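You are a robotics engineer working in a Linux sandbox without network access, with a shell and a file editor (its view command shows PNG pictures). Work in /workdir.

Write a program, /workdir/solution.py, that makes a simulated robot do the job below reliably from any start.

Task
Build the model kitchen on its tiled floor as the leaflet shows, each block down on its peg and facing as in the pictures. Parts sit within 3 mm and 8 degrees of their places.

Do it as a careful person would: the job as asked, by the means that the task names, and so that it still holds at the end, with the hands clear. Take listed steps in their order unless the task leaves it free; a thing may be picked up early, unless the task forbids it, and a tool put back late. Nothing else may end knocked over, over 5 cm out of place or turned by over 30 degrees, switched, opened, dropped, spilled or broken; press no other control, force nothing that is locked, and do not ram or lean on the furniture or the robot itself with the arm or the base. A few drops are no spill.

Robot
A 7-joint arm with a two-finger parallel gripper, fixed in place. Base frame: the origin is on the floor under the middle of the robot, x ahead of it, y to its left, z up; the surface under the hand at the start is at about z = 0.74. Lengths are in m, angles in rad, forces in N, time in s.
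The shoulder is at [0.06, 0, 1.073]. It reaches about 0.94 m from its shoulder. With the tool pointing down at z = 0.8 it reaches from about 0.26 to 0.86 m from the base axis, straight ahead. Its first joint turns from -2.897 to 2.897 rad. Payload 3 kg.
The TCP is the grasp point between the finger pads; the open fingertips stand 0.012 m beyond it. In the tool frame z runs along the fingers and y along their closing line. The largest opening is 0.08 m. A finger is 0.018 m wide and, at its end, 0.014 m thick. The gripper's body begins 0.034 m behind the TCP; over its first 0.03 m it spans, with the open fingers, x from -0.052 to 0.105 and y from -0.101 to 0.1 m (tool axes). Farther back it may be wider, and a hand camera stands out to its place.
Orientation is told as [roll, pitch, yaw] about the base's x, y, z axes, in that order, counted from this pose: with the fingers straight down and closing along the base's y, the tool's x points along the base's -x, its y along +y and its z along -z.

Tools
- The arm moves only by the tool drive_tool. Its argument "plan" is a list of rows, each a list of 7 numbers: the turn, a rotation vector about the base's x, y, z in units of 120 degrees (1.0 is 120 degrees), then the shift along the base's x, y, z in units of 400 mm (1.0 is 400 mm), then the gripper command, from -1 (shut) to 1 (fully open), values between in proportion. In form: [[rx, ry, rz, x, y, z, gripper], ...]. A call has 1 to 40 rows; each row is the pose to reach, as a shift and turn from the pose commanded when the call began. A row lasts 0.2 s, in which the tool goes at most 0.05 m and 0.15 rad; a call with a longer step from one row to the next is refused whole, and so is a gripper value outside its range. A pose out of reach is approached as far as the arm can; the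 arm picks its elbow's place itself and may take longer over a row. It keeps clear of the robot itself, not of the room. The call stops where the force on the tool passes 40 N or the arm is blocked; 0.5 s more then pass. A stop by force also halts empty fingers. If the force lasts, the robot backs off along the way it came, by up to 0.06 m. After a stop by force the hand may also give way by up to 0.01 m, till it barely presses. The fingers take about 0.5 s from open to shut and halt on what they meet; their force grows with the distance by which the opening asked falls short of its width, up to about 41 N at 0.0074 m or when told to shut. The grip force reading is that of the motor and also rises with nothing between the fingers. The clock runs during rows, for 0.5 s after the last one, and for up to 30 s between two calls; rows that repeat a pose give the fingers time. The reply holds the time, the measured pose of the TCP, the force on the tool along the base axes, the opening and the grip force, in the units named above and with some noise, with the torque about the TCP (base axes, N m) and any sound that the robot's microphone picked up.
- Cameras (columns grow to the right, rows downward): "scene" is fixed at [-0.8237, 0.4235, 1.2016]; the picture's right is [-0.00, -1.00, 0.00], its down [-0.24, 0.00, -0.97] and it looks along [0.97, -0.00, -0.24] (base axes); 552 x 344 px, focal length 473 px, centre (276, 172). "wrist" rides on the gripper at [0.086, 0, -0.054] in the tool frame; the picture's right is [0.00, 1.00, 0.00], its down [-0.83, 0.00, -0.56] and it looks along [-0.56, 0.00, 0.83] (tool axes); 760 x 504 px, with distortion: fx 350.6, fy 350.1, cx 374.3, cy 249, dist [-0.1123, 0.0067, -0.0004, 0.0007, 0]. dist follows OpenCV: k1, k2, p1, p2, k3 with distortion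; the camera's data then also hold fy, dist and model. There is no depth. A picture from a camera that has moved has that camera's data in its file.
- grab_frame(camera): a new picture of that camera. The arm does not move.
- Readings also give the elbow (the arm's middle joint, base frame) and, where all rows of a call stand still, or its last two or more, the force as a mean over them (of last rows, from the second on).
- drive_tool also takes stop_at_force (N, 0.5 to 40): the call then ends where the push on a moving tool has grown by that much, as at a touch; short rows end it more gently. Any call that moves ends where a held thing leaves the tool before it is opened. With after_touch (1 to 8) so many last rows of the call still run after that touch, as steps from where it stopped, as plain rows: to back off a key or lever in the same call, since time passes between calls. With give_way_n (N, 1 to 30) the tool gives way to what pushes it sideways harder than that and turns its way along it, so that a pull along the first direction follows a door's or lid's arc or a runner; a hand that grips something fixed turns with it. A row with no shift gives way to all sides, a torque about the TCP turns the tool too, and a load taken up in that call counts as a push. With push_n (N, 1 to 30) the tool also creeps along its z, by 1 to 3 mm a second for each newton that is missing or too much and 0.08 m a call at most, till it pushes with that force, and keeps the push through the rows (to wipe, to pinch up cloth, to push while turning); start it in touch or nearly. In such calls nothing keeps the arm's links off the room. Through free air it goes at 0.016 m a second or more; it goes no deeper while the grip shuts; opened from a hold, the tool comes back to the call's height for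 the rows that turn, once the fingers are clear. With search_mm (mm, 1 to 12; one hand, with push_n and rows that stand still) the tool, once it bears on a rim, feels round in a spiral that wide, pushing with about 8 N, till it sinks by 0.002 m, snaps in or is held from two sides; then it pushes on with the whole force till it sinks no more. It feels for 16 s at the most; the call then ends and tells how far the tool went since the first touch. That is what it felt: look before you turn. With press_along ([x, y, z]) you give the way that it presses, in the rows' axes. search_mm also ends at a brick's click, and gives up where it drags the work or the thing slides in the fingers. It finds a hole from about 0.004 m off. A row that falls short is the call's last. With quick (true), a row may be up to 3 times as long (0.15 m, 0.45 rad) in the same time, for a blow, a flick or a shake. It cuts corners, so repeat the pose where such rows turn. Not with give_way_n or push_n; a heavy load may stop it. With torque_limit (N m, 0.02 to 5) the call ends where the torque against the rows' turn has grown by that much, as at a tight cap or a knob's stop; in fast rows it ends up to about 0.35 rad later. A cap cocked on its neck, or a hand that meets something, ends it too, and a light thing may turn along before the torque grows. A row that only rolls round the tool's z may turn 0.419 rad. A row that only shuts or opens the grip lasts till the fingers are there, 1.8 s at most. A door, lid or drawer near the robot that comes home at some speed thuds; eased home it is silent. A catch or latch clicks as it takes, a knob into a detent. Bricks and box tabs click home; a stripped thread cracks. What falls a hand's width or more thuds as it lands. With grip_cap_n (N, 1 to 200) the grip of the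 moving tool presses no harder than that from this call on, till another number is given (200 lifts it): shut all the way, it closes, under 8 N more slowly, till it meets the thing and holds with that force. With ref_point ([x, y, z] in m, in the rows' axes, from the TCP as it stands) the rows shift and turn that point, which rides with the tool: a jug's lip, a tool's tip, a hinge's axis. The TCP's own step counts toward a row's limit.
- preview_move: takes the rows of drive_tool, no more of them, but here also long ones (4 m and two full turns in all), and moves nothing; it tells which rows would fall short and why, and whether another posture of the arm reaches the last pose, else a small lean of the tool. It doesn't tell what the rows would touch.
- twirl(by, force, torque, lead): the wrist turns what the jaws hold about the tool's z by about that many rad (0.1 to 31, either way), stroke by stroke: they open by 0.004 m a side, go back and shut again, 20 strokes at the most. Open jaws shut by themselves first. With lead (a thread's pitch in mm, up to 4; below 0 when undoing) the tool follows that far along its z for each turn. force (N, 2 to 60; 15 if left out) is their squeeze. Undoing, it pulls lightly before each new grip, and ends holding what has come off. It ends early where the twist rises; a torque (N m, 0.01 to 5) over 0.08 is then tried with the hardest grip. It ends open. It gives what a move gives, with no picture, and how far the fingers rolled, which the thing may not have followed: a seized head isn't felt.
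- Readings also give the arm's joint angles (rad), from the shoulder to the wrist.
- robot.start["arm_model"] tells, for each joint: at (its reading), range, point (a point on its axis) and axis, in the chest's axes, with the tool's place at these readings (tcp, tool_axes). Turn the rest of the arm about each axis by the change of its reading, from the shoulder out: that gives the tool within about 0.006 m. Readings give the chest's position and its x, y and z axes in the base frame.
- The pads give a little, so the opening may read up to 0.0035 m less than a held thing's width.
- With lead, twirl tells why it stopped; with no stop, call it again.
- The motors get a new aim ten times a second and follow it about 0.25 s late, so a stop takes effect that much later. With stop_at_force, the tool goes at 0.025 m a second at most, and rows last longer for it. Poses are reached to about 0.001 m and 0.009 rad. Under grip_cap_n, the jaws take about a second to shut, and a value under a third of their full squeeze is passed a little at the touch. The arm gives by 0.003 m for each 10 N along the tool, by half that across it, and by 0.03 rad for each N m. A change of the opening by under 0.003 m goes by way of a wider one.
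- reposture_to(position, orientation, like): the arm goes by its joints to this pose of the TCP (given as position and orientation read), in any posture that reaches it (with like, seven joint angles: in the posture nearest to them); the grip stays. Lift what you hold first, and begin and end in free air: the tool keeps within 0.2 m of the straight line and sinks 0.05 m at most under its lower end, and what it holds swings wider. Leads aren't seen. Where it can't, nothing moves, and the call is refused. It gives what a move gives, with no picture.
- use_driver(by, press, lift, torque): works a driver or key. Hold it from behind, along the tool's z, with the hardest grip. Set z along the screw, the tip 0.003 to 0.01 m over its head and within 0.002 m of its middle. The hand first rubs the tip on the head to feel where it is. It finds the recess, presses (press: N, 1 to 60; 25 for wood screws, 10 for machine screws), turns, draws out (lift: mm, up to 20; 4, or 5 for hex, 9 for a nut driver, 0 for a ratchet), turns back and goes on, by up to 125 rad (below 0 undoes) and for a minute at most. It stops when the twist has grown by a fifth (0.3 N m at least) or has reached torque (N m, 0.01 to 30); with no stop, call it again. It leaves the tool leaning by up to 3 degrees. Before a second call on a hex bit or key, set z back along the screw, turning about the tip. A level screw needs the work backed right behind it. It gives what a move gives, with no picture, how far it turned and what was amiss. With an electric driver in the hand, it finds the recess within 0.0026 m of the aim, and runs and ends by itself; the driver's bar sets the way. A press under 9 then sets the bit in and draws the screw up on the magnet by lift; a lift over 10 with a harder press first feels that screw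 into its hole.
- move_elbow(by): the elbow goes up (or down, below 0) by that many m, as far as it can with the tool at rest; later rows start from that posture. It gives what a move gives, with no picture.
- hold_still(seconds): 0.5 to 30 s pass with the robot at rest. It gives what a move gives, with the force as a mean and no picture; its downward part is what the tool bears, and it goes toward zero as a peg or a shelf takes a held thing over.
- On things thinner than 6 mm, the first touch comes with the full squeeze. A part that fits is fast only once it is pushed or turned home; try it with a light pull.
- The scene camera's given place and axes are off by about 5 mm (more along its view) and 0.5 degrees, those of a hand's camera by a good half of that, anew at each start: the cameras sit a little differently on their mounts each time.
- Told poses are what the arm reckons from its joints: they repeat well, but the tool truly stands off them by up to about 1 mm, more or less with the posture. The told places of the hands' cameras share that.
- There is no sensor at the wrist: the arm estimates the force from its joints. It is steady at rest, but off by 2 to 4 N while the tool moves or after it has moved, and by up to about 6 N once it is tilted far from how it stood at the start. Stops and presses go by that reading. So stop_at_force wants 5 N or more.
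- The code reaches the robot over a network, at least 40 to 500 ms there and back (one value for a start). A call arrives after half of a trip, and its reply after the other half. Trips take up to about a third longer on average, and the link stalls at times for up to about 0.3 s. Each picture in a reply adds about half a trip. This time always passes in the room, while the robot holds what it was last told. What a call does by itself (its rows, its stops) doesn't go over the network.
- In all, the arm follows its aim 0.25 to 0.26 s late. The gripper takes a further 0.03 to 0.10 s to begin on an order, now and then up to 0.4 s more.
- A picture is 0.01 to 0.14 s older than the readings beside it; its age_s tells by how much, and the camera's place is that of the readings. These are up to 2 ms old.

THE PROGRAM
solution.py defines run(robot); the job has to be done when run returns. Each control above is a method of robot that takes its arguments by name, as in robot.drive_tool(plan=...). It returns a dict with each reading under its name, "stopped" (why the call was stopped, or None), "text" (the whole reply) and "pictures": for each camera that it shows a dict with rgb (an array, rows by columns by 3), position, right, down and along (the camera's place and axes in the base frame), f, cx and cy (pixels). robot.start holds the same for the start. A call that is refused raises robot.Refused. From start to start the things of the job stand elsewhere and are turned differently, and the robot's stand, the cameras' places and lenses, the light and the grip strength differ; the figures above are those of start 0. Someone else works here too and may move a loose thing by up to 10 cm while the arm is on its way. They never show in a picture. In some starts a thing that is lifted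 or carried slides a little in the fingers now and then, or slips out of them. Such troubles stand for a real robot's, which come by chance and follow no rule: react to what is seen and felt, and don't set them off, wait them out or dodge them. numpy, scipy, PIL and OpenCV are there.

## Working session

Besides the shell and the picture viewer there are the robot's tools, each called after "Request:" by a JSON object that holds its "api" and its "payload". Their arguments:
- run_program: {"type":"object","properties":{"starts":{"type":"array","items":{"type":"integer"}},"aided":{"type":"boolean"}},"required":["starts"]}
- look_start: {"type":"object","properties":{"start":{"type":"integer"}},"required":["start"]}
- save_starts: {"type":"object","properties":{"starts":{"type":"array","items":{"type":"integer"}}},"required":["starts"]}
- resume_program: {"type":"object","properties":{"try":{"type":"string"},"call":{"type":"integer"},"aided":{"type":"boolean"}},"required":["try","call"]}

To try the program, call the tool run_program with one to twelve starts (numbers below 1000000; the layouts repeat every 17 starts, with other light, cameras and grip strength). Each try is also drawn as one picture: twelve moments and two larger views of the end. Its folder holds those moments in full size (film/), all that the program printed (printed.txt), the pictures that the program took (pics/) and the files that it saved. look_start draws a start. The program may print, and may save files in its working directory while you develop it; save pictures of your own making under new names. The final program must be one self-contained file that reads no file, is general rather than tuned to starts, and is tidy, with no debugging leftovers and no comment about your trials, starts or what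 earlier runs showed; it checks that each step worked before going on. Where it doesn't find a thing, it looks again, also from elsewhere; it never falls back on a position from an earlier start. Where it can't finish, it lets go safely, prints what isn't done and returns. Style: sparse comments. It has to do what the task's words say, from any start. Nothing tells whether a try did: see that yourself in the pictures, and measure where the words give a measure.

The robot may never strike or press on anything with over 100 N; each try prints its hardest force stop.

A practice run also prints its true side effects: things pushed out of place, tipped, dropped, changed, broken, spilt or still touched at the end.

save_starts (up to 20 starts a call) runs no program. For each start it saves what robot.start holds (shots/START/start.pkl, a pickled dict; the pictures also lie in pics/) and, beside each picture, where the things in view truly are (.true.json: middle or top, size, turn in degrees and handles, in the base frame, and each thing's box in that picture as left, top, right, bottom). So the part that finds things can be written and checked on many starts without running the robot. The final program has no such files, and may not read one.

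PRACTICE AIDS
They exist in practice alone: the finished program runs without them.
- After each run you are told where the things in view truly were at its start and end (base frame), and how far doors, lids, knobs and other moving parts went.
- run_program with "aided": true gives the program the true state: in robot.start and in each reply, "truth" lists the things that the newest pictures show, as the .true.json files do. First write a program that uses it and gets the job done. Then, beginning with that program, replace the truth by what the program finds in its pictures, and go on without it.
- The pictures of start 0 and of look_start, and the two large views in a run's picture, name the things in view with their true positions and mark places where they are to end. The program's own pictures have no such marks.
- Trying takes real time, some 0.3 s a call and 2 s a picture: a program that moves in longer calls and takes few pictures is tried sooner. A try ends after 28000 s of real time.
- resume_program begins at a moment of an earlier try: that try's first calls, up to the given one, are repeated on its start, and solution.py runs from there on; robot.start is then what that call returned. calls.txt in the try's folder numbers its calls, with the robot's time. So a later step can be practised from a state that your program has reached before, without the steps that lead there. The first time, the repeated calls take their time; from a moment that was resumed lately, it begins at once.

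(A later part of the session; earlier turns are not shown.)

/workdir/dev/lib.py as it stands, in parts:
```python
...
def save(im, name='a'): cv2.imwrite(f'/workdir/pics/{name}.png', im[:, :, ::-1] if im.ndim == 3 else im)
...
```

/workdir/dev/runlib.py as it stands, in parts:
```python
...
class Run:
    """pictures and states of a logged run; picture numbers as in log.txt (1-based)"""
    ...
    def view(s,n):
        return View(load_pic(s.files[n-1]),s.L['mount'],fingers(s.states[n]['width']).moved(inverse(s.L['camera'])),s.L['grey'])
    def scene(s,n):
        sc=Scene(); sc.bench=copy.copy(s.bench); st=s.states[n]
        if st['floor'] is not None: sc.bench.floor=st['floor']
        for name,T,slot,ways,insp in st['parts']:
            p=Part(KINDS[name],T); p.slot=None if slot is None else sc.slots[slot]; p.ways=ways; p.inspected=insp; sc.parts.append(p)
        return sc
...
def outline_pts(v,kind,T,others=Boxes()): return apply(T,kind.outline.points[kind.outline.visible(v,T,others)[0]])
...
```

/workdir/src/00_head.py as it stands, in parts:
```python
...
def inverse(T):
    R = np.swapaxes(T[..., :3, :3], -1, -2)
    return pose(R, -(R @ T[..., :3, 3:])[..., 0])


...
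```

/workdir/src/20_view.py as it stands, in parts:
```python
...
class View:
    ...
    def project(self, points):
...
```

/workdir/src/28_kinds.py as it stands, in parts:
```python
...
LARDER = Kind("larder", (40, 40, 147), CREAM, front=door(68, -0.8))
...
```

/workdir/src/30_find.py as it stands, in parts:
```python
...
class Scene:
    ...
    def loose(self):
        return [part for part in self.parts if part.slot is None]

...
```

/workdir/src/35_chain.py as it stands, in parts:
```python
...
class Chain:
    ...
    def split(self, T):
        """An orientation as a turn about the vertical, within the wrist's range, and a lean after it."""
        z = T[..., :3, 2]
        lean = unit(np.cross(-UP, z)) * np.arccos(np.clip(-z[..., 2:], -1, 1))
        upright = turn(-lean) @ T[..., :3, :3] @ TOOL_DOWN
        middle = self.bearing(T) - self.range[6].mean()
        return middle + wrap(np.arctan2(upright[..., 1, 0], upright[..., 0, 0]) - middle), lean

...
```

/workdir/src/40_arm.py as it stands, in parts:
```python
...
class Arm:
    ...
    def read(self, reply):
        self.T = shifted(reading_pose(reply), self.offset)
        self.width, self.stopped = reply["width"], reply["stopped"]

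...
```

```bash
cd /workdir; sed -n 541,666p runs/014_start11/log.txt | cut -c1-210
```

```text
# inspect <larder (216.1,264.3,45.1 y3.7 t38.9) riv0>
  334 t=701 cpu=140 n=16  [0.7086, 0.4766, 0.8706] w 0.08 F [1.9, 0.1, -1.2] q 1.0 0.9 -0.4 1.4 -0.0 0.5 0.8  
  335 pic 92
#     refit (216.1,264.7,44.8 y3.4 t38.7) 0.7775
#     refit (216.1,264.7,44.8 y3.4 t38.8) 0.7945
#     orient larder [-0.  83.4 86.5 90.  93.4]
# take <larder (216.1,264.7,44.8 y3.4 t38.8) riv0> grasp(w40 c0.99 at[  0. -12.  14.] z[ 0.    0.87 -0.5 ] x[ 0.  -0.5 -0.9])
  336 t=707 cpu=143 n=14  [0.7268, 0.4612, 0.8849] w 0.0619 F [0.0, 1.7, -1.5] q 0.5 0.9 0.1 1.3 0.0 0.6 -0.3  
  337 pic 93
#     refit (215.8,264.3,44.5 y3.4 t39.0) 0.7493
#     refit (216.0,264.5,44.8 y3.4 t38.8) 0.7830
  338 t=709 cpu=143 n=1  [0.727, 0.4623, 0.8793] w 0.0619 F [-0.6, 0.9, -0.8] q 0.5 0.9 0.1 1.3 0.0 0.6 -0.3  
  339 t=712 cpu=143 n=13 {'stop_at_force': 8} [0.7403, 0.4755, 0.8316] w 0.0619 F [-0.7, -0.3, 0.1] q 0.5 1.1 0.1 1.1 0.0 0.6 -0.3  
  340 t=713 cpu=143 n=2 {'stop_at_force': 8} [0.7409, 0.4769, 0.8286] w 0.0619 F [-1.0, 0.4, -0.3] q 0.5 1.1 0.1 1.1 0.0 0.6 -0.3  
  341 t=714 cpu=143 n=1  [0.7409, 0.477, 0.8287] w 0.0397 F [-0.7, 1.1, -0.6] q 0.5 1.1 0.1 1.1 0.0 0.6 -0.3  
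  342 t=716 cpu=143 n=4  [0.7412, 0.4767, 0.8525] w 0.0397 F [-0.3, 2.7, -2.6] q 0.5 1.0 0.1 1.1 0.0 0.6 -0.3  
  343 pic 94
# check_hold  =>  share 0.83 d [-4.8  0.3 -2.3] rot [-0.   0.3 -0. ]
# put (80.3,170.4,58.5 y90.0 t0.0) None
  344 t=722 cpu=143 n=26  [0.5885, 0.4979, 0.8513] w 0.0397 F [-0.3, 1.5, -1.1] q 0.0 1.3 0.9 1.2 0.2 1.2 -1.9  
  345 pic 95
# check_hold  =>  share 0.91 d [-5.3  0.4 -2.5] rot [-0.1  0.2  0. ]
  346 t=724 cpu=143 n=4 {'stop_at_force': 8} [0.5883, 0.4984, 0.8402] w 0.0397 F [-1.0, 1.5, 0.0] q 0.0 1.3 0.8 1.2 0.2 1.2 -1.9  
  347 t=725 cpu=143 n=1 {'stop_at_force': 8} [0.5884, 0.4973, 0.8412] w 0.0397 F [-1.2, 1.6, 0.1] q 0.0 1.3 0.8 1.2 0.2 1.2 -1.9  
  348 t=726 cpu=143 n=2  [0.588, 0.4976, 0.8402] w 0.0397 F [-1.2, 1.2, 0.0] q 0.0 1.3 0.8 1.2 0.2 1.2 -1.9  
  349 t=728 cpu=143 n=10 {'stop_at_force': 7} [0.5882, 0.4979, 0.8377] w 0.0397 F [-0.9, 1.7, 2.2] q 0.0 1.3 0.8 1.2 0.2 1.2 -1.9 stopped in row 5: the force on the tool changed by as much as was asked; th 
  350 t=729 cpu=143 n=8 {'stop_at_force': 7} [0.5883, 0.4979, 0.8377] w 0.0397 F [-1.0, 1.8, 2.2] q 0.0 1.3 0.8 1.2 0.2 1.2 -1.9 stopped in row 4: the force on the tool changed by as much as was asked; th 
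# lower (80.3,170.4,58.5 y90.0 t0.0) => False (80.3,170.3,64.6 y90.1 t0.1)
# !! put the larder did not go down
  351 t=731 cpu=143 n=7 {'stop_at_force': 8} [0.5882, 0.4978, 0.8674] w 0.0397 F [-1.1, 3.5, -0.4] q 0.0 1.2 0.9 1.2 0.2 1.2 -1.9  
# set_down 
  352 pic 96
# check_hold  =>  share 0.92 d [-5.3  0.4 -2.5] rot [-0.1  0.2  0. ]
# put (200.4,-29.5,58.5 y30.0 t0.0) None
  353 t=739 cpu=145 n=22  [0.52, 0.2683, 0.8499] w 0.0397 F [-1.5, 2.6, -1.3] q -1.0 1.3 1.3 2.5 0.6 -0.2 -2.1  
  354 pic 97
# creep [0.1 0.7 0.1]
# check_hold  =>  share 0.86 d [-5.3  0.4 -2.9] rot [-0.1  0.2  0. ]
  355 t=740 cpu=145 n=4 {'stop_at_force': 8} [0.5201, 0.268, 0.8399] w 0.0397 F [-1.3, 2.1, -2.0] q -1.0 1.3 1.3 2.5 0.6 -0.2 -2.2  
  356 t=741 cpu=145 n=1 {'stop_at_force': 8} [0.5189, 0.2681, 0.8408] w 0.0397 F [-1.4, 2.1, -1.9] q -1.0 1.3 1.3 2.5 0.6 -0.2 -2.2  
  357 t=742 cpu=145 n=2  [0.5203, 0.269, 0.8403] w 0.0397 F [-1.7, 2.1, -1.8] q -1.0 1.3 1.3 2.5 0.6 -0.2 -2.2  
  358 t=744 cpu=145 n=2  [0.5199, 0.2682, 0.841] w 0.0397 F [-1.8, 2.6, -2.2] q -1.0 1.3 1.3 2.5 0.6 -0.2 -2.1  
  359 t=745 cpu=145 n=10 {'stop_at_force': 7} [0.5204, 0.2679, 0.8384] w 0.0397 F [-1.6, 2.7, -0.5] q -1.0 1.3 1.3 2.5 0.6 -0.2 -2.2 stopped in row 5: the force on the tool changed by as much as was asked; th 
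  360 t=747 cpu=145 n=8 {'stop_at_force': 7} [0.5203, 0.2678, 0.8384] w 0.0397 F [-1.9, 2.6, -0.8] q -1.0 1.3 1.3 2.5 0.6 -0.2 -2.1 stopped in row 4: the force on the tool changed by as much as was asked; th 
# lower (200.4,-29.5,58.5 y30.0 t0.0) => False (201.1,-29.5,65.5 y30.0 t0.1)
# !! put the larder did not go down
  361 t=749 cpu=145 n=7 {'stop_at_force': 8} [0.5205, 0.2684, 0.868] w 0.0397 F [-0.4, 2.3, -1.3] q -1.0 1.2 1.3 2.5 0.6 -0.2 -2.1  
# set_down 
  362 pic 98
# check_hold  =>  share 0.84 d [-5.3  0.4 -2.9] rot [-0.1  0.2  0. ]
# put (410.4,30.6,58.5 y60.0 t0.0) None
  363 t=754 cpu=147 n=13  [0.7173, 0.1618, 0.8497] w 0.0397 F [-0.6, 3.1, -0.3] q -0.6 1.2 0.9 1.5 0.2 1.1 -2.0  
  364 pic 99
# check_hold  =>  share 0.91 d [-5.5  0.4 -2.3] rot [-0.2  0.4  0.1]
# absent <island unit (302.6,50.7,11.2 y-104.3 t0.2) riv0>   => False 0.12 0.10
  365 t=756 cpu=147 n=4 {'stop_at_force': 8} [0.7166, 0.1622, 0.8399] w 0.0397 F [-0.5, 2.4, -1.2] q -0.6 1.2 0.9 1.5 0.2 1.1 -2.0  
  366 t=756 cpu=147 n=1 {'stop_at_force': 8} [0.7177, 0.162, 0.8411] w 0.0397 F [-0.4, 2.1, -0.8] q -0.6 1.2 0.9 1.5 0.2 1.1 -2.0  
  367 t=758 cpu=147 n=2  [0.7164, 0.1612, 0.8406] w 0.0397 F [0.3, 2.1, -0.2] q -0.6 1.2 0.9 1.5 0.2 1.1 -2.0  
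  368 t=759 cpu=147 n=2  [0.7164, 0.1612, 0.8405] w 0.0397 F [0.3, 2.2, -0.1] q -0.6 1.2 0.9 1.5 0.2 1.1 -2.0  
  369 t=760 cpu=147 n=2  [0.7167, 0.1624, 0.8399] w 0.0397 F [0.3, 1.9, -0.3] q -0.6 1.2 0.9 1.5 0.2 1.1 -2.0  
  370 t=762 cpu=147 n=9 {'stop_at_force': 7} [0.717, 0.1625, 0.8378] w 0.0397 F [0.3, 2.4, 1.2] q -0.6 1.2 0.9 1.5 0.2 1.1 -2.0 stopped in row 6: the force on the tool changed by as much as was asked; th 
  371 t=763 cpu=147 n=8 {'stop_at_force': 7} [0.7172, 0.1625, 0.8378] w 0.0397 F [-0.5, 2.1, 1.2] q -0.6 1.2 0.9 1.5 0.2 1.1 -2.0 stopped in row 4: the force on the tool changed by as much as was asked; th 
# lower (410.4,30.6,58.5 y60.0 t0.0) => False (409.9,31.0,64.8 y60.1 t0.1)
# !! put the larder did not go down
  372 t=765 cpu=147 n=7 {'stop_at_force': 8} [0.7168, 0.1624, 0.8677] w 0.0397 F [-0.2, 1.8, -1.9] q -0.6 1.1 0.9 1.5 0.2 1.1 -2.0  
# set_down 
  373 pic 100
# check_hold  =>  share 0.93 d [-5.5  0.4 -2.3] rot [-0.2  0.4  0.1]
# put (540.4,-79.4,48.5 y0.0 t0.0) None
  374 t=773 cpu=149 n=22  [0.719, -0.0051, 0.8396] w 0.0397 F [-1.5, 1.0, -2.7] q -1.2 1.2 1.2 2.1 0.6 -0.0 -2.0  
  375 pic 101
# check_hold  =>  share 0.86 d [-5.5  0.4 -2.3] rot [-0.2  0.4  0.1]
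  376 t=774 cpu=150 n=4 {'stop_at_force': 8} [0.7192, -0.0049, 0.8301] w 0.0397 F [-1.0, 0.8, -2.2] q -1.2 1.2 1.2 2.1 0.6 -0.0 -2.1  
  377 t=775 cpu=150 n=1 {'stop_at_force': 8} [0.7183, -0.0047, 0.831] w 0.0397 F [-1.8, 1.2, -2.4] q -1.1 1.2 1.2 2.1 0.6 -0.0 -2.0  
  378 t=776 cpu=150 n=2  [0.719, -0.0049, 0.8303] w 0.0397 F [-1.7, 1.1, -2.1] q -1.1 1.2 1.2 2.1 0.6 -0.0 -2.0  
  379 t=777 cpu=150 n=2  [0.719, -0.0048, 0.8303] w 0.0397 F [-1.6, 1.1, -2.1] q -1.1 1.2 1.2 2.1 0.6 -0.0 -2.0  
  380 t=779 cpu=150 n=10 {'stop_at_force': 7} [0.7192, -0.0048, 0.828] w 0.0397 F [-1.6, 1.1, -0.6] q -1.1 1.2 1.2 2.1 0.6 -0.0 -2.0 stopped in row 6: the force on the tool changed by as much as was asked; th 
  381 t=781 cpu=150 n=8 {'stop_at_force': 7} [0.719, -0.0048, 0.828] w 0.0397 F [-0.7, 1.5, -0.7] q -1.1 1.2 1.2 2.1 0.6 -0.0 -2.0 stopped in row 4: the force on the tool changed by as much as was asked; th 
# lower (540.4,-79.4,48.5 y0.0 t0.0) => False (540.6,-79.2,54.9 y0.0 t0.2)
# !! put the larder did not go down
  382 t=783 cpu=150 n=7 {'stop_at_force': 8} [0.7191, -0.0037, 0.8573] w 0.0397 F [-0.9, 1.0, -3.8] q -1.2 1.2 1.2 2.1 0.6 -0.0 -2.0  
# set_down 
  383 pic 102
# check_hold  =>  share 0.85 d [-4.8  0.4 -2. ] rot [-0.2  0.3  0. ]
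# put (350.4,-49.5,58.5 y0.0 t0.0) None
  384 t=788 cpu=152 n=10  [0.6051, 0.1501, 0.851] w 0.0397 F [-0.9, 1.3, -2.4] q -1.1 1.4 1.3 2.5 0.4 -0.6 -1.8  
  385 pic 103
# check_hold  =>  share 0.86 d [-4.8  0.4 -2. ] rot [-0.2  0.3  0. ]
# absent <island unit (302.6,50.7,11.2 y-104.3 t0.2) riv0>   => True 0.28 0.17
# !! watch the island unit is no longer where it was
  386 t=790 cpu=152 n=7 {'stop_at_force': 8} [0.6056, 0.1508, 0.8812] w 0.0397 F [-1.1, 1.0, -3.3] q -1.1 1.3 1.3 2.5 0.4 -0.6 -1.8  
# set_down 
  387 pic 104
# check_hold  =>  share 0.86 d [-4.8  0.4 -2. ] rot [-0.2  0.3  0. ]
# put (350.4,-49.5,58.5 y0.0 t0.0) None
  388 t=794 cpu=154 n=5  [0.6051, 0.1501, 0.8502] w 0.0397 F [-0.1, 1.6, -1.8] q -1.1 1.4 1.2 2.5 0.3 -0.6 -1.8  
  389 pic 105
# check_hold  =>  share 0.87 d [-4.8  0.4 -2. ] rot [-0.2  0.3  0. ]
# absent <tap (434.0,-67.6,-8.3 y-51.9 t2.9) riv23>   => True 0.05 0.21
# !! watch the tap is no longer where it was
  390 t=797 cpu=154 n=7 {'stop_at_force': 8} [0.6052, 0.1507, 0.8801] w 0.0397 F [-0.6, 1.5, -2.4] q -1.1 1.3 1.3 2.5 0.3 -0.6 -1.7  
# set_down 
  391 pic 106
# check_hold  =>  share 0.87 d [-4.8  0.4 -2. ] rot [-0.2  0.3  0. ]
# put (310.4,-49.5,58.5 y0.0 t0.0) None
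  392 t=800 cpu=156 n=5  [0.596, 0.16, 0.8702] w 0.0397 F [0.1, 1.9, -2.7] q -1.0 1.2 1.1 2.5 -0.0 -0.6 -1.3  
# !! travel the arm did not get where it was sent
  393 t=802 cpu=156 n=7 {'stop_at_force': 8} [0.5954, 0.1598, 0.9] w 0.0397 F [-0.2, 1.7, -2.2] q -1.1 1.1 1.2 2.6 0.0 -0.5 -1.2  
# set_down 
  394 pic 107
# check_hold  =>  share 0.85 d [-4.8  0.4 -2. ] rot [-0.2  0.3  0. ]
# put (-409.6,-79.8,58.5 y120.0 t0.0) None
  395 t=813 cpu=158 n=40  [0.0688, 0.6731, 0.85] w 0.0397 F [-0.9, 0.3, -0.3] q 0.4 1.3 1.1 1.8 0.0 0.7 -1.7  
  396 t=814 cpu=158 n=1  [0.0687, 0.673, 0.851] w 0.0397 F [-0.7, 0.4, -1.1] q 0.4 1.3 1.1 1.8 0.0 0.7 -1.7  
  397 pic 108
# check_hold  =>  share 0.94 d [-4.8  0.4 -2. ] rot [-0.2  0.3  0. ]
  398 t=816 cpu=159 n=4 {'stop_at_force': 8} [0.0684, 0.6736, 0.8414] w 0.0397 F [0.2, 0.5, -0.5] q 0.5 1.3 1.1 1.7 0.0 0.7 -1.8  
  399 t=817 cpu=159 n=1 {'stop_at_force': 8} [0.0685, 0.6736, 0.8415] w 0.0397 F [0.3, 0.3, -0.7] q 0.5 1.3 1.1 1.7 0.0 0.7 -1.8  
  400 t=819 cpu=159 n=10 {'stop_at_force': 7} [0.0687, 0.6737, 0.8378] w 0.0397 F [-0.7, 0.9, 1.8] q 0.5 1.3 1.1 1.7 0.0 0.7 -1.8 stopped in row 5: the force on the tool changed by as much as was asked; th 
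  401 t=820 cpu=159 n=8 {'stop_at_force': 7} [0.0687, 0.6735, 0.8378] w 0.0397 F [-0.5, 0.2, 1.7] q 0.5 1.3 1.1 1.7 -0.0 0.7 -1.8 stopped in row 4: the force on the tool changed by as much as was asked; th 
# lower (-409.6,-79.8,58.5 y120.0 t0.0) => False (-409.5,-79.5,64.1 y120.4 t0.1)
# !! put the larder did not go down
  402 t=822 cpu=159 n=40 {'stop_at_force': 7} [0.0688, 0.6735, 0.8378] w 0.0397 F [-0.1, 0.2, 1.9] q 0.5 1.3 1.1 1.7 -0.0 0.7 -1.8 stopped in row 4: the force on the tool changed by as much as was asked; th 
  403 t=823 cpu=159 n=1  [0.0686, 0.6735, 0.8376] w 0.0519 F [-0.5, 0.7, 1.2] q 0.5 1.3 1.1 1.7 0.0 0.7 -1.8  
  404 t=824 cpu=159 n=5  [0.119, 0.6596, 0.8678] w 0.0519 F [0.2, 1.7, 0.3] q 0.4 1.2 1.1 1.8 0.0 0.8 -1.8  
  405 t=826 cpu=159 n=5  [0.1195, 0.6596, 1.0426] w 0.0519 F [-0.1, 0.6, -0.3] q 0.2 1.0 1.3 1.8 0.1 0.9 -1.6  
```

```bash
cd /workdir; cat dev/lib.py | head -70; ls runs/014_start11; cat runs/014_start11/printed.txt | tail -20; sed -n 55,75p runs/014_start11/log.txt | cut -c1-150
```

```text
import os
os.environ['OMP_NUM_THREADS']=os.environ['OPENBLAS_NUM_THREADS']='1'
import glob, json, pickle, sys, time
for _f in sorted(glob.glob('/workdir/src/*.py')):
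    exec(compile(open(_f).read(), _f, 'exec'), globals())
np.set_printoptions(precision=4, suppress=True, linewidth=170)
def load_pic(png):
    d = json.load(open(png[:-4] + '.json')); d['rgb'] = cv2.imread(png)[:, :, ::-1].copy(); return d
def run_pics(run): return [load_pic(f) for f in sorted(glob.glob(f'/workdir/runs/{run}/pics/*wrist.png'))]
def truth(s): return json.load(open(f'/workdir/shots/{s%17}/pics/000_scene.true.json'))['things']
def sheet(ims, w):
    ims = list(ims)
    while len(ims) % w: ims.append(np.zeros_like(ims[0]))
    return np.vstack([np.hstack(ims[i:i + w]) for i in range(0, len(ims), w)])
def save(im, name='a'): cv2.imwrite(f'/workdir/pics/{name}.png', im[:, :, ::-1] if im.ndim == 3 else im)
def rectify(view, T, xr, yr, res):
    U, V = np.meshgrid(np.arange(xr[0], xr[1], res), np.arange(yr[1], yr[0], -res))
    uv = view.project(apply(T, np.stack([U, V, 0 * U], -1))).astype(np.float32)
    return cv2.remap(view.rgb, uv, None, cv2.INTER_CUBIC)
def zoom(view, p, half, n=300, pts=None):
    c = view.project(np.array(p)); s = n / (2 * half * 350 / np.linalg.norm(p - view.eye))
    M = np.array([[-s, 0, n / 2 + s * c[0]], [0, -s, n / 2 + s * c[1]]])
    im = cv2.warpAffine(view.rgb, M, (n, n), flags=cv2.INTER_CUBIC)
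    if pts is not None and len(pts):
        for q in view.project(pts) @ M[:, :2].T + M[:, 2]: cv2.circle(im, (int(q[0] + .5), int(q[1] + .5)), 1, (255, 0, 0), -1)
    return im
def mount_of(x): return pose(turn(x[:3]), x[3:6])

CAMERA = pose(Rotation.from_matrix([[0, -0.8265, -0.5629], [1, 0, 0], [0, -0.5629, 0.8265]]).as_matrix(), (0.0864, 0, -0.0545))
def blind(w=.08): return fingers(w).moved(inverse(CAMERA))

def survey(s):
    d = glob.glob(f'/workdir/runs/01[12]_start{s}')[-1 if s != 18 else 0]
    if s == 18: d = '/workdir/runs/012_start18'
    log = pickle.load(open(d + '/log.pkl', 'rb'))
    log['views'] = [View(p, log['mount'], blind()) for p in run_pics(d.split('/')[-1])][-18:]
    return log
NAMES={'wide':'wide drawer','hob':'hob','splashback':'splashback','cooker':'hood','low':'low drawer','double':'oven','coffee':'coffee machine','top':'cupboard','larder':'larder','fridge':'fridge','island':'island unit'}
def kind_of(t):
    n=t['name'].split(); return NAMES.get(n[1] if n[0]=='tall' else n[0])
calls.txt
film
film.png
log.pkl
log.txt
pics
printed.txt
solution.py
Trying again: the larder did not go down.
Trying again: the larder did not go down.
Trying again: the larder did not go down.
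Trying again: the larder did not go down.
Trying again: the island unit is no longer where it was.
Trying again: the tap is no longer where it was.
Trying again: the arm did not get where it was sent.
Trying again: the larder did not go down.
Stopped: DEV abort. Not in place: larder, island unit, island unit, island unit, island top, tap, scale.
t=826 cpu=159 pics=108 open=7
# <wide drawer (-197.1,-62.1,11.6 y104.0 t0.8) riv0>
# <cupboard (-426.8,22.3,6.7 y-74.4 t0.3) riv3>
# <splashback (-14.1,-144.4,-7.7 y-1.0 t0.9) riv0>
# <low drawer (-394.7,92.2,1.4 y21.7 t1.0) riv0>
# <island top (-304.7,222.1,-14.1 y1.4 t10.8) riv0>
# <larder (70.9,173.2,58.5 y87.0 t0.3) riv0>
# <hob (-345.7,-7.8,-9.7 y-106.7 t1.4) riv0>
# <island unit (366.8,198.8,10.4 y-116.7 t0.2) riv1>
# <low drawer (-246.0,27.9,1.8 y25.0 t0.3) riv2>
# <hood (-380.9,-153.6,-7.1 y179.4 t1.2) riv1>
# <island unit (190.8,103.1,10.9 y162.4 t0.1) riv0>
# <oven (-36.1,169.3,20.0 y-138.4 t0.3) riv1>
# <island unit (302.6,50.7,11.2 y-104.3 t0.2) riv0>
# <cupboard (-129.3,224.4,2.0 y-26.3 t18.2) riv0>
# <larder (216.1,264.3,45.1 y3.7 t38.9) riv0>
# <scale (320.7,-124.0,-10.5 y54.6 t33.8) riv4>
# <tap (434.0,-67.6,-8.3 y-51.9 t2.9) riv23>
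# inspect <wide drawer (-197.1,-62.1,11.6 y104.0 t0.8) riv0>
  43 t=134 cpu=95 n=18  [0.2271, 0.5183, 0.8426] w 0.08 F [-0.3, 0.9, -1.4] q 1.0 0.4 0.3 2.4 0.6 0.2 -1.3  
  44 pic 20
#     refit (-197.7,-61.9,11.0 y103.6 t0.0) 0.7454
```

```bash
cd /workdir; cat > /tmp/a.py <<'E'
exec(open('/workdir/dev/runlib.py').read())
R=Run('014_start11')
ims=[]
for n in (94,99,101,103,105,107):
    v=R.view(n); sc=R.scene(n); im=v.rgb.copy().astype(np.uint8)
    st=R.states[n]
    for p in sc.loose():
        for u in v.project(outline_pts(v,p.kind,p.T)): cv2.circle(im,tuple(np.int32(np.clip(u,-9,2000))),1,(255,0,0),-1)
    tool=v.told@inverse(R.L['camera'])
    for u in v.project(outline_pts(v,LARDER,tool@st['hold'])): cv2.circle(im,tuple(np.int32(np.clip(u,-9,2000))),1,(0,0,255),-1)
    cv2.putText(im,str(n),(10,30),0,1,(255,0,0),2); ims.append(im)
from PIL import Image
Image.fromarray(np.vstack([np.hstack(ims[i:i+2]) for i in (0,2,4)])).save('/workdir/pics/a.png')
E
python3 /tmp/a.py
```

```text
(no output)
```

View /workdir/pics/a.png

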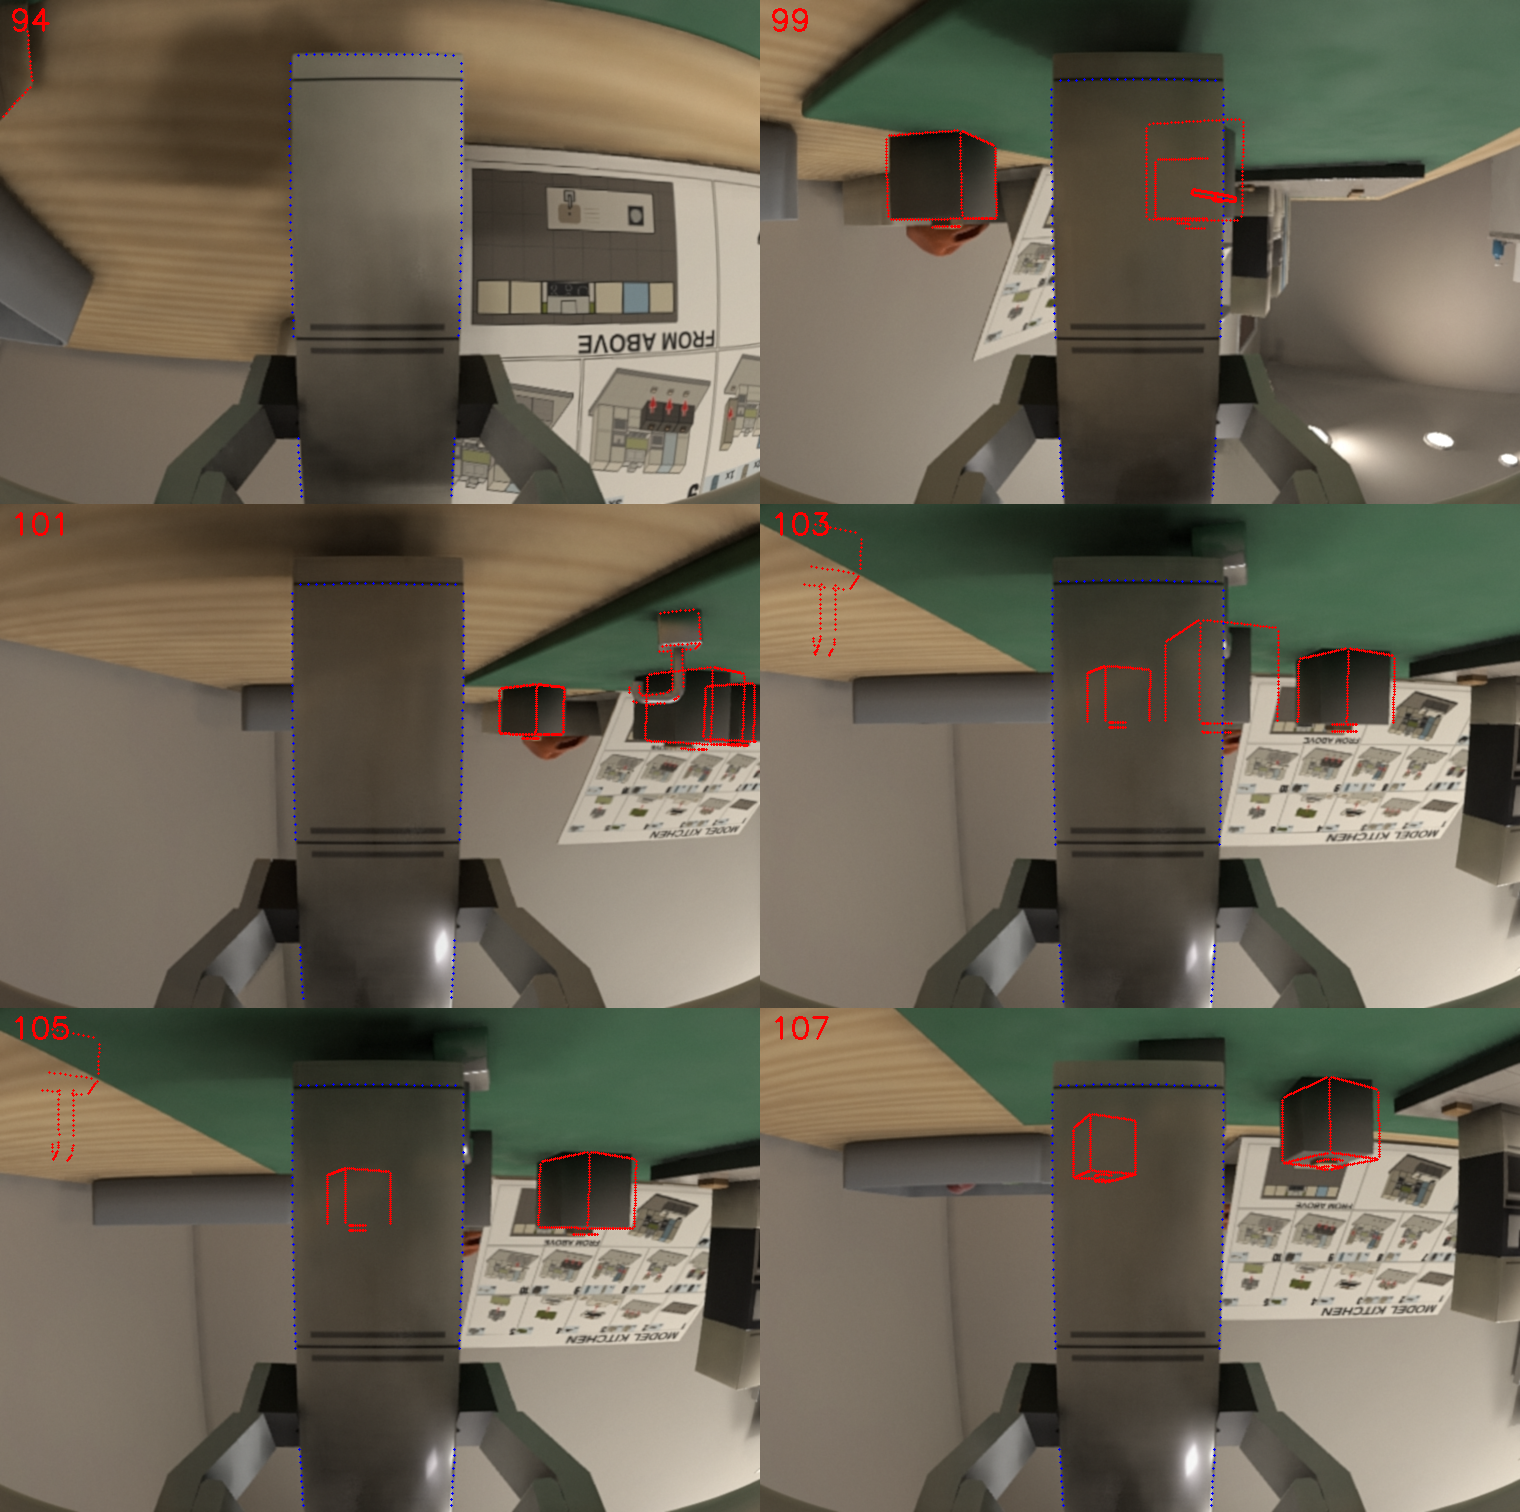

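```bash
cd /workdir; cat src/20_view.py
```

```text
# ---------------------------------------------------------------- pictures

HIDDEN, THING, WOOD, MAT = range(4)
WOOD_HUE, MAT_HUE = (0.073, -0.173), (-0.37, -0.153)


def tint(rgb):
    """Red and blue against green, as logarithms, and the logarithm of green."""
    r, g, b = np.moveaxis(np.log(np.asarray(rgb, np.float32) + 6), -1, 0)
    return np.stack([r - g, b - g, g], -1)


def has_hue(tints, hue, least, aside):
    along = tints[..., :2] @ np.float32(hue) / np.dot(hue, hue)
    return (along > least) & (along < 2.3) & (np.abs(tints[..., :2] @ unit(np.float32([-hue[1], hue[0]]))) < aside)


class View:
    """A picture with its camera. `mount` corrects the told place of the camera; `grey` is the tiled floor's tint."""

    def __init__(self, picture, mount=np.eye(4), blind=Boxes(), grey=None):
        self.rgb, self.grey = np.ascontiguousarray(picture["rgb"], dtype=np.uint8), grey
        axes = Rotation.from_matrix(np.array([picture["right"], picture["down"], picture["along"]]).T).as_matrix()
        self.told = pose(axes, picture["position"])
        self.T = self.told @ mount
        self.focal = np.array([picture["f"], picture.get("fy", picture["f"])])
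        self.centre = np.array([picture["cx"], picture["cy"]])
        self.dist = np.array(picture.get("dist", np.zeros(5)), dtype=float)
        self.size = np.array(self.rgb.shape[1::-1])
        self.free = cv2.circle(np.zeros(self.rgb.shape[:2], np.uint8), self.centre.astype(int), int(1.17 * self.focal[0]), 1, -1)
        self.free[self.silhouette(blind.moved(self.told))] = 0

    @property
    def eye(self):
        return self.T[:3, 3]

    def within(self, frame):
        """The same picture, for points that are given in another frame."""
        view = copy.copy(self)
        view.T = inverse(frame) @ self.T
        return view

    def project(self, points):
        q = (points - self.eye) @ self.T[:3, :3]
        depth = np.maximum(q[..., 2], 1e-4)
        x, y = np.clip(q[..., 0] / depth, -4, 4), np.clip(q[..., 1] / depth, -4, 4)
        k1, k2, p1, p2, k3 = self.dist
        r2 = np.minimum(x * x + y * y, 2.6)
        gain = 1 + r2 * (k1 + r2 * (k2 + r2 * k3)) + 2 * (p1 * y + p2 * x)
        return np.stack([x * gain + p2 * r2, y * gain + p1 * r2], -1) * self.focal + self.centre

    def slope(self, points):
        """How the pixel of each point changes as the point moves: (n, 2, 3)."""
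        uv = self.project(points[:, None] + np.vstack([np.zeros(3), np.eye(3) * 1e-5]))
        return np.swapaxes(uv[:, 1:] - uv[:, :1], 1, 2) / 1e-5

    def rays(self, uv):
        K = np.array([[self.focal[0], 0, self.centre[0]], [0, self.focal[1], self.centre[1]], [0, 0, 1]])
        xy = cv2.undistortPointsIter(np.reshape(uv, (-1, 1, 2)).astype(float), K, self.dist, None, None, (3, 30, 1e-6))
        return np.column_stack([xy[:, 0], np.ones(len(xy))]) @ self.T[:3, :3].T

    def on_level(self, uv, z):
        rays = self.rays(uv)
        return self.eye + rays * ((z - self.eye[2]) / np.minimum(rays[:, 2], -1e-3))[:, None]

    def silhouette(self, boxes):
        mask = np.zeros(self.rgb.shape[:2], np.uint8)
        for box in boxes.corners().reshape(-1, 8, 3):
            outline = self.project((box[:, None] + box).reshape(-1, 3) / 2)
            cv2.fillConvexPoly(mask, cv2.convexHull(np.clip(outline, -3000, 3000).astype(np.int32)), 1)
        return mask > 0

    def lookup(self, image, uv):
        """The image's values at the nearest pixels, and 0 outside of it."""
        u, v = (uv[..., 0] + 0.5).astype(np.int32), (uv[..., 1] + 0.5).astype(np.int32)
        inside = (u >= 4) & (v >= 4) & (u < self.size[0] - 4) & (v < self.size[1] - 4)
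        values = image[v * inside, u * inside]
        return values * inside.reshape(inside.shape + (1,) * (image.ndim - 2))

    def shows(self, uv):
        return self.lookup(self.free, uv) > 0

    def colours(self, uv):
        grid = np.reshape(uv, (len(uv), -1, 2)).astype(np.float32)
        values = cv2.remap(self.rgb, grid, None, cv2.INTER_LINEAR, borderMode=cv2.BORDER_REPLICATE)
        return values.reshape(uv.shape[:-1] + (3,)).astype(np.float32)

    def flattened(self, T, xs, ys):
        """The picture laid onto the plane z = 0 of a frame, and where it shows that plane."""
        uv = self.project(apply(T, grid(xs, ys, [0.0])[:, :, 0]))
        return self.colours(uv), self.shows(uv)

    def tints(self):
        return (tint(cv2.GaussianBlur(self.rgb.astype(np.float32), (0, 0), 1.0)) - self.grey).astype(np.float16)

    def cover(self):
        """Each pixel as HIDDEN by the hand, taken by a THING, or bare WOOD or MAT."""
        tints = self.tints.astype(np.float32)
        return np.uint8(np.select([has_hue(tints, WOOD_HUE, 0.6, 0.1), has_hue(tints, MAT_HUE, 0.55, 0.13)], [WOOD, MAT], THING) * self.free)

    def edge_map(self):
        """At half size, for six directions: how near each pixel is to an edge that runs that way."""
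        image = cv2.GaussianBlur(self.rgb.astype(np.float32), (0, 0), 1.1)
        image = np.log(image + 30)
        dx, dy = cv2.Sobel(image, -1, 1, 0), cv2.Sobel(image, -1, 0, 1)
        xx, yy, xy = (dx * dx).sum(2), (dy * dy).sum(2), (dx * dy).sum(2)
        power, angle = xx + yy, 0.5 * np.arctan2(2 * xy, xx - yy)
        crest = cv2.Canny(*(np.int16(1000 * np.sqrt(power) * f(angle)) for f in (np.cos, np.sin)), 60, 110, L2gradient=True)
        near_thing = cv2.dilate(cv2.morphologyEx(np.uint8(self.cover == THING), cv2.MORPH_OPEN, np.ones((3, 3))), np.ones((5, 5)))
        strength = 255 * power / (power + 0.035) * (crest > 0) * self.free * (0.35 + 0.65 * near_thing)
        layers = []
        for k in range(6):
            layer = np.uint8(strength * (np.abs(np.sin(angle - k * math.pi / 6)) > 0.92))
            for radius in range(7):
                shape = cv2.getStructuringElement(cv2.MORPH_CROSS if radius % 2 else cv2.MORPH_RECT, (3, 3))
                layer = np.maximum(layer, cv2.subtract(cv2.dilate(layer, shape), 30))
            layers.append(np.where(self.free, np.maximum(layer, 1), 0)[::2, ::2])
        return np.pad(np.array(layers), ((0, 0), (1, 1), (1, 1)))

    def find_edges(self, points, tangents, thin, reach):
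        """Searches across each model edge for an edge (or a thin dark line) in the picture.

        Returns the offsets in pixels, their strengths and how the offsets change as the points move."""
        uv, slope = self.project(points), self.slope(points)
        along = unit((slope @ tangents[..., None])[..., 0])
        across = along[:, ::-1] * (-1, 1)
        steps = np.arange(-math.ceil(reach) - 3, math.ceil(reach) + 4)
        strip = (uv[:, None, None] + steps[:, None, None] * across[:, None, None]
                 + np.array([-2.0, 0.0, 2.0])[:, None] * along[:, None, None])
        profile = self.colours(strip).sum(2) / 3
        level = profile[:, 2:-2].sum(2) / 3
        contrast = np.linalg.norm(profile[:, 3:-1] - profile[:, 1:-3], axis=2)
        dip = np.maximum((profile[:, 4:] + profile[:, :-4]).sum(2) / 3 - 2 * level, 0)
        contrast = np.where(thin[:, None], dip, contrast)
        left, middle, right = contrast[:, :-2], contrast[:, 1:-1], contrast[:, 2:]
        offset = steps[3:-3] + np.clip(0.5 * (right - left) / np.maximum(2 * middle - left - right, 1e-6), -0.5, 0.5)
        ratio = (middle / (level[:, 1:-1] + 40) / 0.09) ** 2
        strength = ratio / (1 + ratio) * (middle >= left) * (middle >= right) * (np.abs(offset) <= reach)
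        best = np.argmax(strength * ratio ** 0.1 * np.exp(-(offset / reach) ** 2), axis=1)
        rows = np.arange(len(best))
        return offset[rows, best], strength[rows, best], (across[:, None] @ slope)[:, 0]


class Outline:
    """Sample points along the edges of a shape, with the faces that meet there. Round things show only their silhouettes."""

    def __init__(self, boxes, spacing, lines=(), tubes=(), core=Boxes()):
        segments = []
        for T, half in zip(boxes.poses, boxes.halves):
            for a in range(3):
                for s, t in itertools.product((-1, 1), repeat=2):
                    n1, n2 = s * T[:3, (a + 1) % 3], t * T[:3, (a + 2) % 3]
                    middle = T[:3, 3] + n1 * half[(a + 1) % 3] + n2 * half[(a + 2) % 3]
                    if half[a] > 3.1 * MM:
                        segments.append((middle, T[:3, a] * half[a], n1, n2, False, False))
        for start, end, normal, thin in lines:
            segments.append((np.add(start, end) * MM / 2, np.subtract(end, start) * MM / 2, normal, normal, thin, False))
        for start, end, radius in tubes:
            middle, half = np.add(start, end) * MM / 2, np.subtract(end, start) * MM / 2
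            normals = turn(np.outer(np.arange(25) * math.pi / 12, unit(half))) @ (1, 0, 0)
            segments += [(middle + radius * MM * normals[k], half, normals[k - 1], normals[k + 1], False, True) for k in range(1, 24, 2)]
        rows = []
        for middle, half, *traits in segments:
            length = np.linalg.norm(half)
            n = max(2, round(2 * length / spacing))
            rows += [(middle + half * (1 - min(0.3, MM / length)) * ((2 * k + 1) / n - 1), half / length, *traits) for k in range(n)]
        self.points, self.tangents, self.n1, self.n2, self.thin, self.smooth = (np.array(column) for column in zip(*rows))
        self.solid, self.size = (boxes + core).grown(-0.3 * MM), len(rows) - 0.75 * self.smooth.sum()

    def near(self, point, radius):
        outline, kept = copy.copy(self), np.linalg.norm(self.points - point, axis=1) < radius
        for name in ("points", "tangents", "n1", "n2", "thin", "smooth"):
            setattr(outline, name, getattr(self, name)[kept])
        return outline

    def visible(self, view, T, others=Boxes()):
        """Indices of the samples in sight, and which of those lie on the silhouette."""
        eye = apply(inverse(T), view.eye)
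        sight = unit(eye - self.points)
        a, b = (sight * self.n1).sum(1), (sight * self.n2).sum(1)
        front, back = np.maximum(a, b), np.minimum(a, b)
        facing = np.where(self.smooth, front * back < 0, (front > 0.1) & (np.abs(back - 0.05) > 0.05))
        index = np.flatnonzero(facing & view.shows(view.project(apply(T, self.points))))
        if len(index):
            index = index[~(self.solid + others.moved(inverse(T))).hide(eye, self.points[index] + sight[index] * 0.6 * MM)]
        return index, back[index] < 0


def edge_rows(outline, T, view, index, reach, about):
    """Weighted linear equations for a small motion of T that brings its edges onto the picture's."""
    points = apply(T, outline.points[index])
    offset, strength, slope = view.find_edges(points, outline.tangents[index] @ T[:3, :3].T, outline.thin[index], reach)
    return np.hstack([slope, np.cross(points - about, slope)]), offset, strength


def robust_step(J, offset, strength, scale, stiffness, pull):
    """Solves J step = offset, outliers aside, against springs that pull the step towards `pull`."""
    step = np.zeros(J.shape[1])
    for spread in (2.0, 1.3, 1.0, 1.0):
        weighted = J.T * (strength / (1 + ((offset - J @ step) / (scale * spread)) ** 2) ** 2)
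        step = np.linalg.solve(weighted @ J + np.diag(stiffness), weighted @ offset + stiffness * pull)
    return step


LOOSE, SNUG, TIGHT = np.repeat([0.02, 0.4], 3), np.repeat([0.003, 0.08], 3), np.repeat([0.001, 0.01], 3)
SLIDING = np.array([1, 1, 0.01, 0.01, 0.01, 1])


def fit(outline, T, views, others=Boxes(), reaches=(6, 4, 3, 2), play=LOOSE):
    """Refines a pose on the edges in the views; `play` is how far each coordinate is expected to be off."""
    about = apply(T, outline.points.mean(0))
    total = np.zeros(6)
    for reach in reaches:
        seen = [(view, outline.visible(view, T, others)[0]) for view in views]
        rows = [edge_rows(outline, T, view, index, reach, about + total[:3]) for view, index in seen if len(index)]
        if not rows:
            break
        J, offset, strength = (np.concatenate(column) for column in zip(*rows))
        step = robust_step(J, offset, strength, 0.4 * reach, (0.5 * reach / play) ** 2, -total)
        T = twisted(T, step, about + total[:3])
        total += step
    return T


def agreement(outline, T, views, others=Boxes(), reach=1.5):
    """The share of the edges in sight that the pictures bear out, and how much of them is in sight."""
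    found = expected = 0.0
    for view in views:
        index, silhouette = outline.visible(view, T, others)
        if len(index):
            _, offset, strength = edge_rows(outline, T, view, index, reach + 0.5, T[:3, 3])
            weight = np.where(silhouette, 1.0, 0.5)
            found += weight @ (strength * np.exp(-0.5 * (offset / reach) ** 2))
            expected += weight.sum()
    return found / (expected + 1.0), expected


def support(outline, T, views, others):
    """Like the agreement, but higher for a pose that accounts for more edges."""
    share, amount = agreement(outline, T, views, others)
    return 1.6 * (share - 0.3) * amount / outline.size


BOX_EDGES = np.array([(i, j) for i, j in itertools.combinations(range(8), 2) if np.abs(CORNERS[i] - CORNERS[j]).sum() == 2])
EDGE_MIDDLES = CORNERS[BOX_EDGES].mean(1)


def rough_score(half, views, poses):
    """For many poses of a box: how much of its edges lies near edges in the pictures."""
    if len(poses) > 3000:
        return np.concatenate([rough_score(half, views, poses[i:i + 3000]) for i in range(0, len(poses), 3000)])
    points = apply(poses, np.vstack([CORNERS, EDGE_MIDDLES]) * half)
    found, expected = np.zeros(len(poses)), np.full(len(poses), 30.0)
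    for view in views:
        eye = ((view.eye - poses[:, None, :3, 3]) @ poses[:, :3, :3]).astype(np.float32)
        faces = ((eye * np.float32(EDGE_MIDDLES) > half) @ np.ones(3, np.float32))
        uv = np.float32(view.project(points) / 2 + 1.5)
        first, middle, last = uv[:, BOX_EDGES[:, 0]], uv[:, 8:], uv[:, BOX_EDGES[:, 1]]
        du, dv = np.moveaxis(last - first, -1, 0)
        weight = np.minimum(np.hypot(du, dv), 45) * np.float32([0, 1, 0.5])[faces.astype(int)]
        layer = np.rint(np.arctan2(dv, du) * (6 / math.pi) + 12).astype(np.int32) % 6
        _, rows, columns = view.edge_map.shape
        for at in (0.75 * first + 0.25 * middle, 0.25 * first + 0.75 * middle, 0.25 * last + 0.75 * middle, 0.75 * last + 0.25 * middle):
            u, v = np.clip(at[..., 0], 0, columns - 1).astype(np.int32), np.clip(at[..., 1], 0, rows - 1).astype(np.int32)
            near = view.edge_map.take((layer * rows + v) * columns + u)
            found += (weight * near).sum(1) / 255
            expected += (weight * (near > 0)).sum(1)
    return found / expected


def climb(score, half, poses, spread, rounds=7, tries=40):
    """Moves each pose of a box to where its score is higher, by random steps that shrink."""
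    random = np.random.default_rng(0)
    for k in range(rounds):
        steps = random.normal(size=(len(poses), tries, 6)) * np.repeat(spread, 3) * 0.76 ** k * (random.random((len(poses), tries, 6)) < 0.6)
        steps[:, 0] = 0
        pivots = apply(poses, random.uniform(-1, 1, (tries, 3)) * half)
        R = turn(steps[..., 3:].reshape(-1, 3)).reshape(len(poses), tries, 3, 3)
        moved = pose(R, pivots + steps[..., :3] - (R @ pivots[..., None])[..., 0]) @ poses[:, None]
        scores = score(moved.reshape(-1, 4, 4)).reshape(len(poses), tries)
        poses = moved[np.arange(len(poses)), scores.argmax(1)]
    return poses, scores.max(1)
```

```bash
cd /workdir; for s in 1 2 4; do echo == $s; grep -n "!!" runs/014_start$s/log.txt; done; grep -h "check_hold" runs/014_start*/log.txt runs/013_start*/log.txt | awk '{print}' | python3 -c "
import sys,re,numpy as np
D=[]
for l in sys.stdin:
    m=re.search(r'share ([\d.]+) d \[(.*?)\] rot \[(.*?)\]',l)
    if m: D.append([float(m[1])]+[float(x) for x in m[2].split()]+[float(x) for x in m[3].split()])
D=np.array(D);print(len(D));print(np.percentile(D,[0,1,5,25,50,75,95,99,100],axis=0).round(2))"
```

```text
== 1
228:# !! take the hob could not be reached
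663:# !! travel the larder slipped out of the fingers
771:# !! travel the island unit slipped out of the fingers
== 2
704:# !! take the island top could not be reached
738:# !! take the island top could not be reached
772:# !! take the island top could not be reached
== 4
162:# !! track the wide drawer is not where it was
563:# !! travel the coffee machine slipped out of the fingers
967:# !! take the larder lies otherwise than it seemed
1292:# !! put the tap did not go down
1309:# !! put the tap did not go down
1324:# !! put the tap did not go down
295
[[  0.31  -5.5   -0.6   -5.    -0.6  -12.2   -0.9 ]
 [  0.58  -5.31  -0.6   -4.    -0.4   -1.84  -0.5 ]
 [  0.63  -4.8   -0.3   -2.3   -0.2   -0.6   -0.3 ]
 [  0.72  -1.     0.    -0.6   -0.1   -0.1   -0.1 ]
 [  0.78  -0.5    0.3   -0.1    0.     0.3    0.  ]
 [  0.84   0.     0.4    0.25   0.1    0.8    0.1 ]
 [  0.91   1.2    0.6    0.83   0.3    2.1    0.2 ]
 [  0.94   5.1    0.8   19.3    0.4    2.52   0.5 ]
 [  0.97   6.7    0.9   21.8    0.6    4.5    0.5 ]]
```

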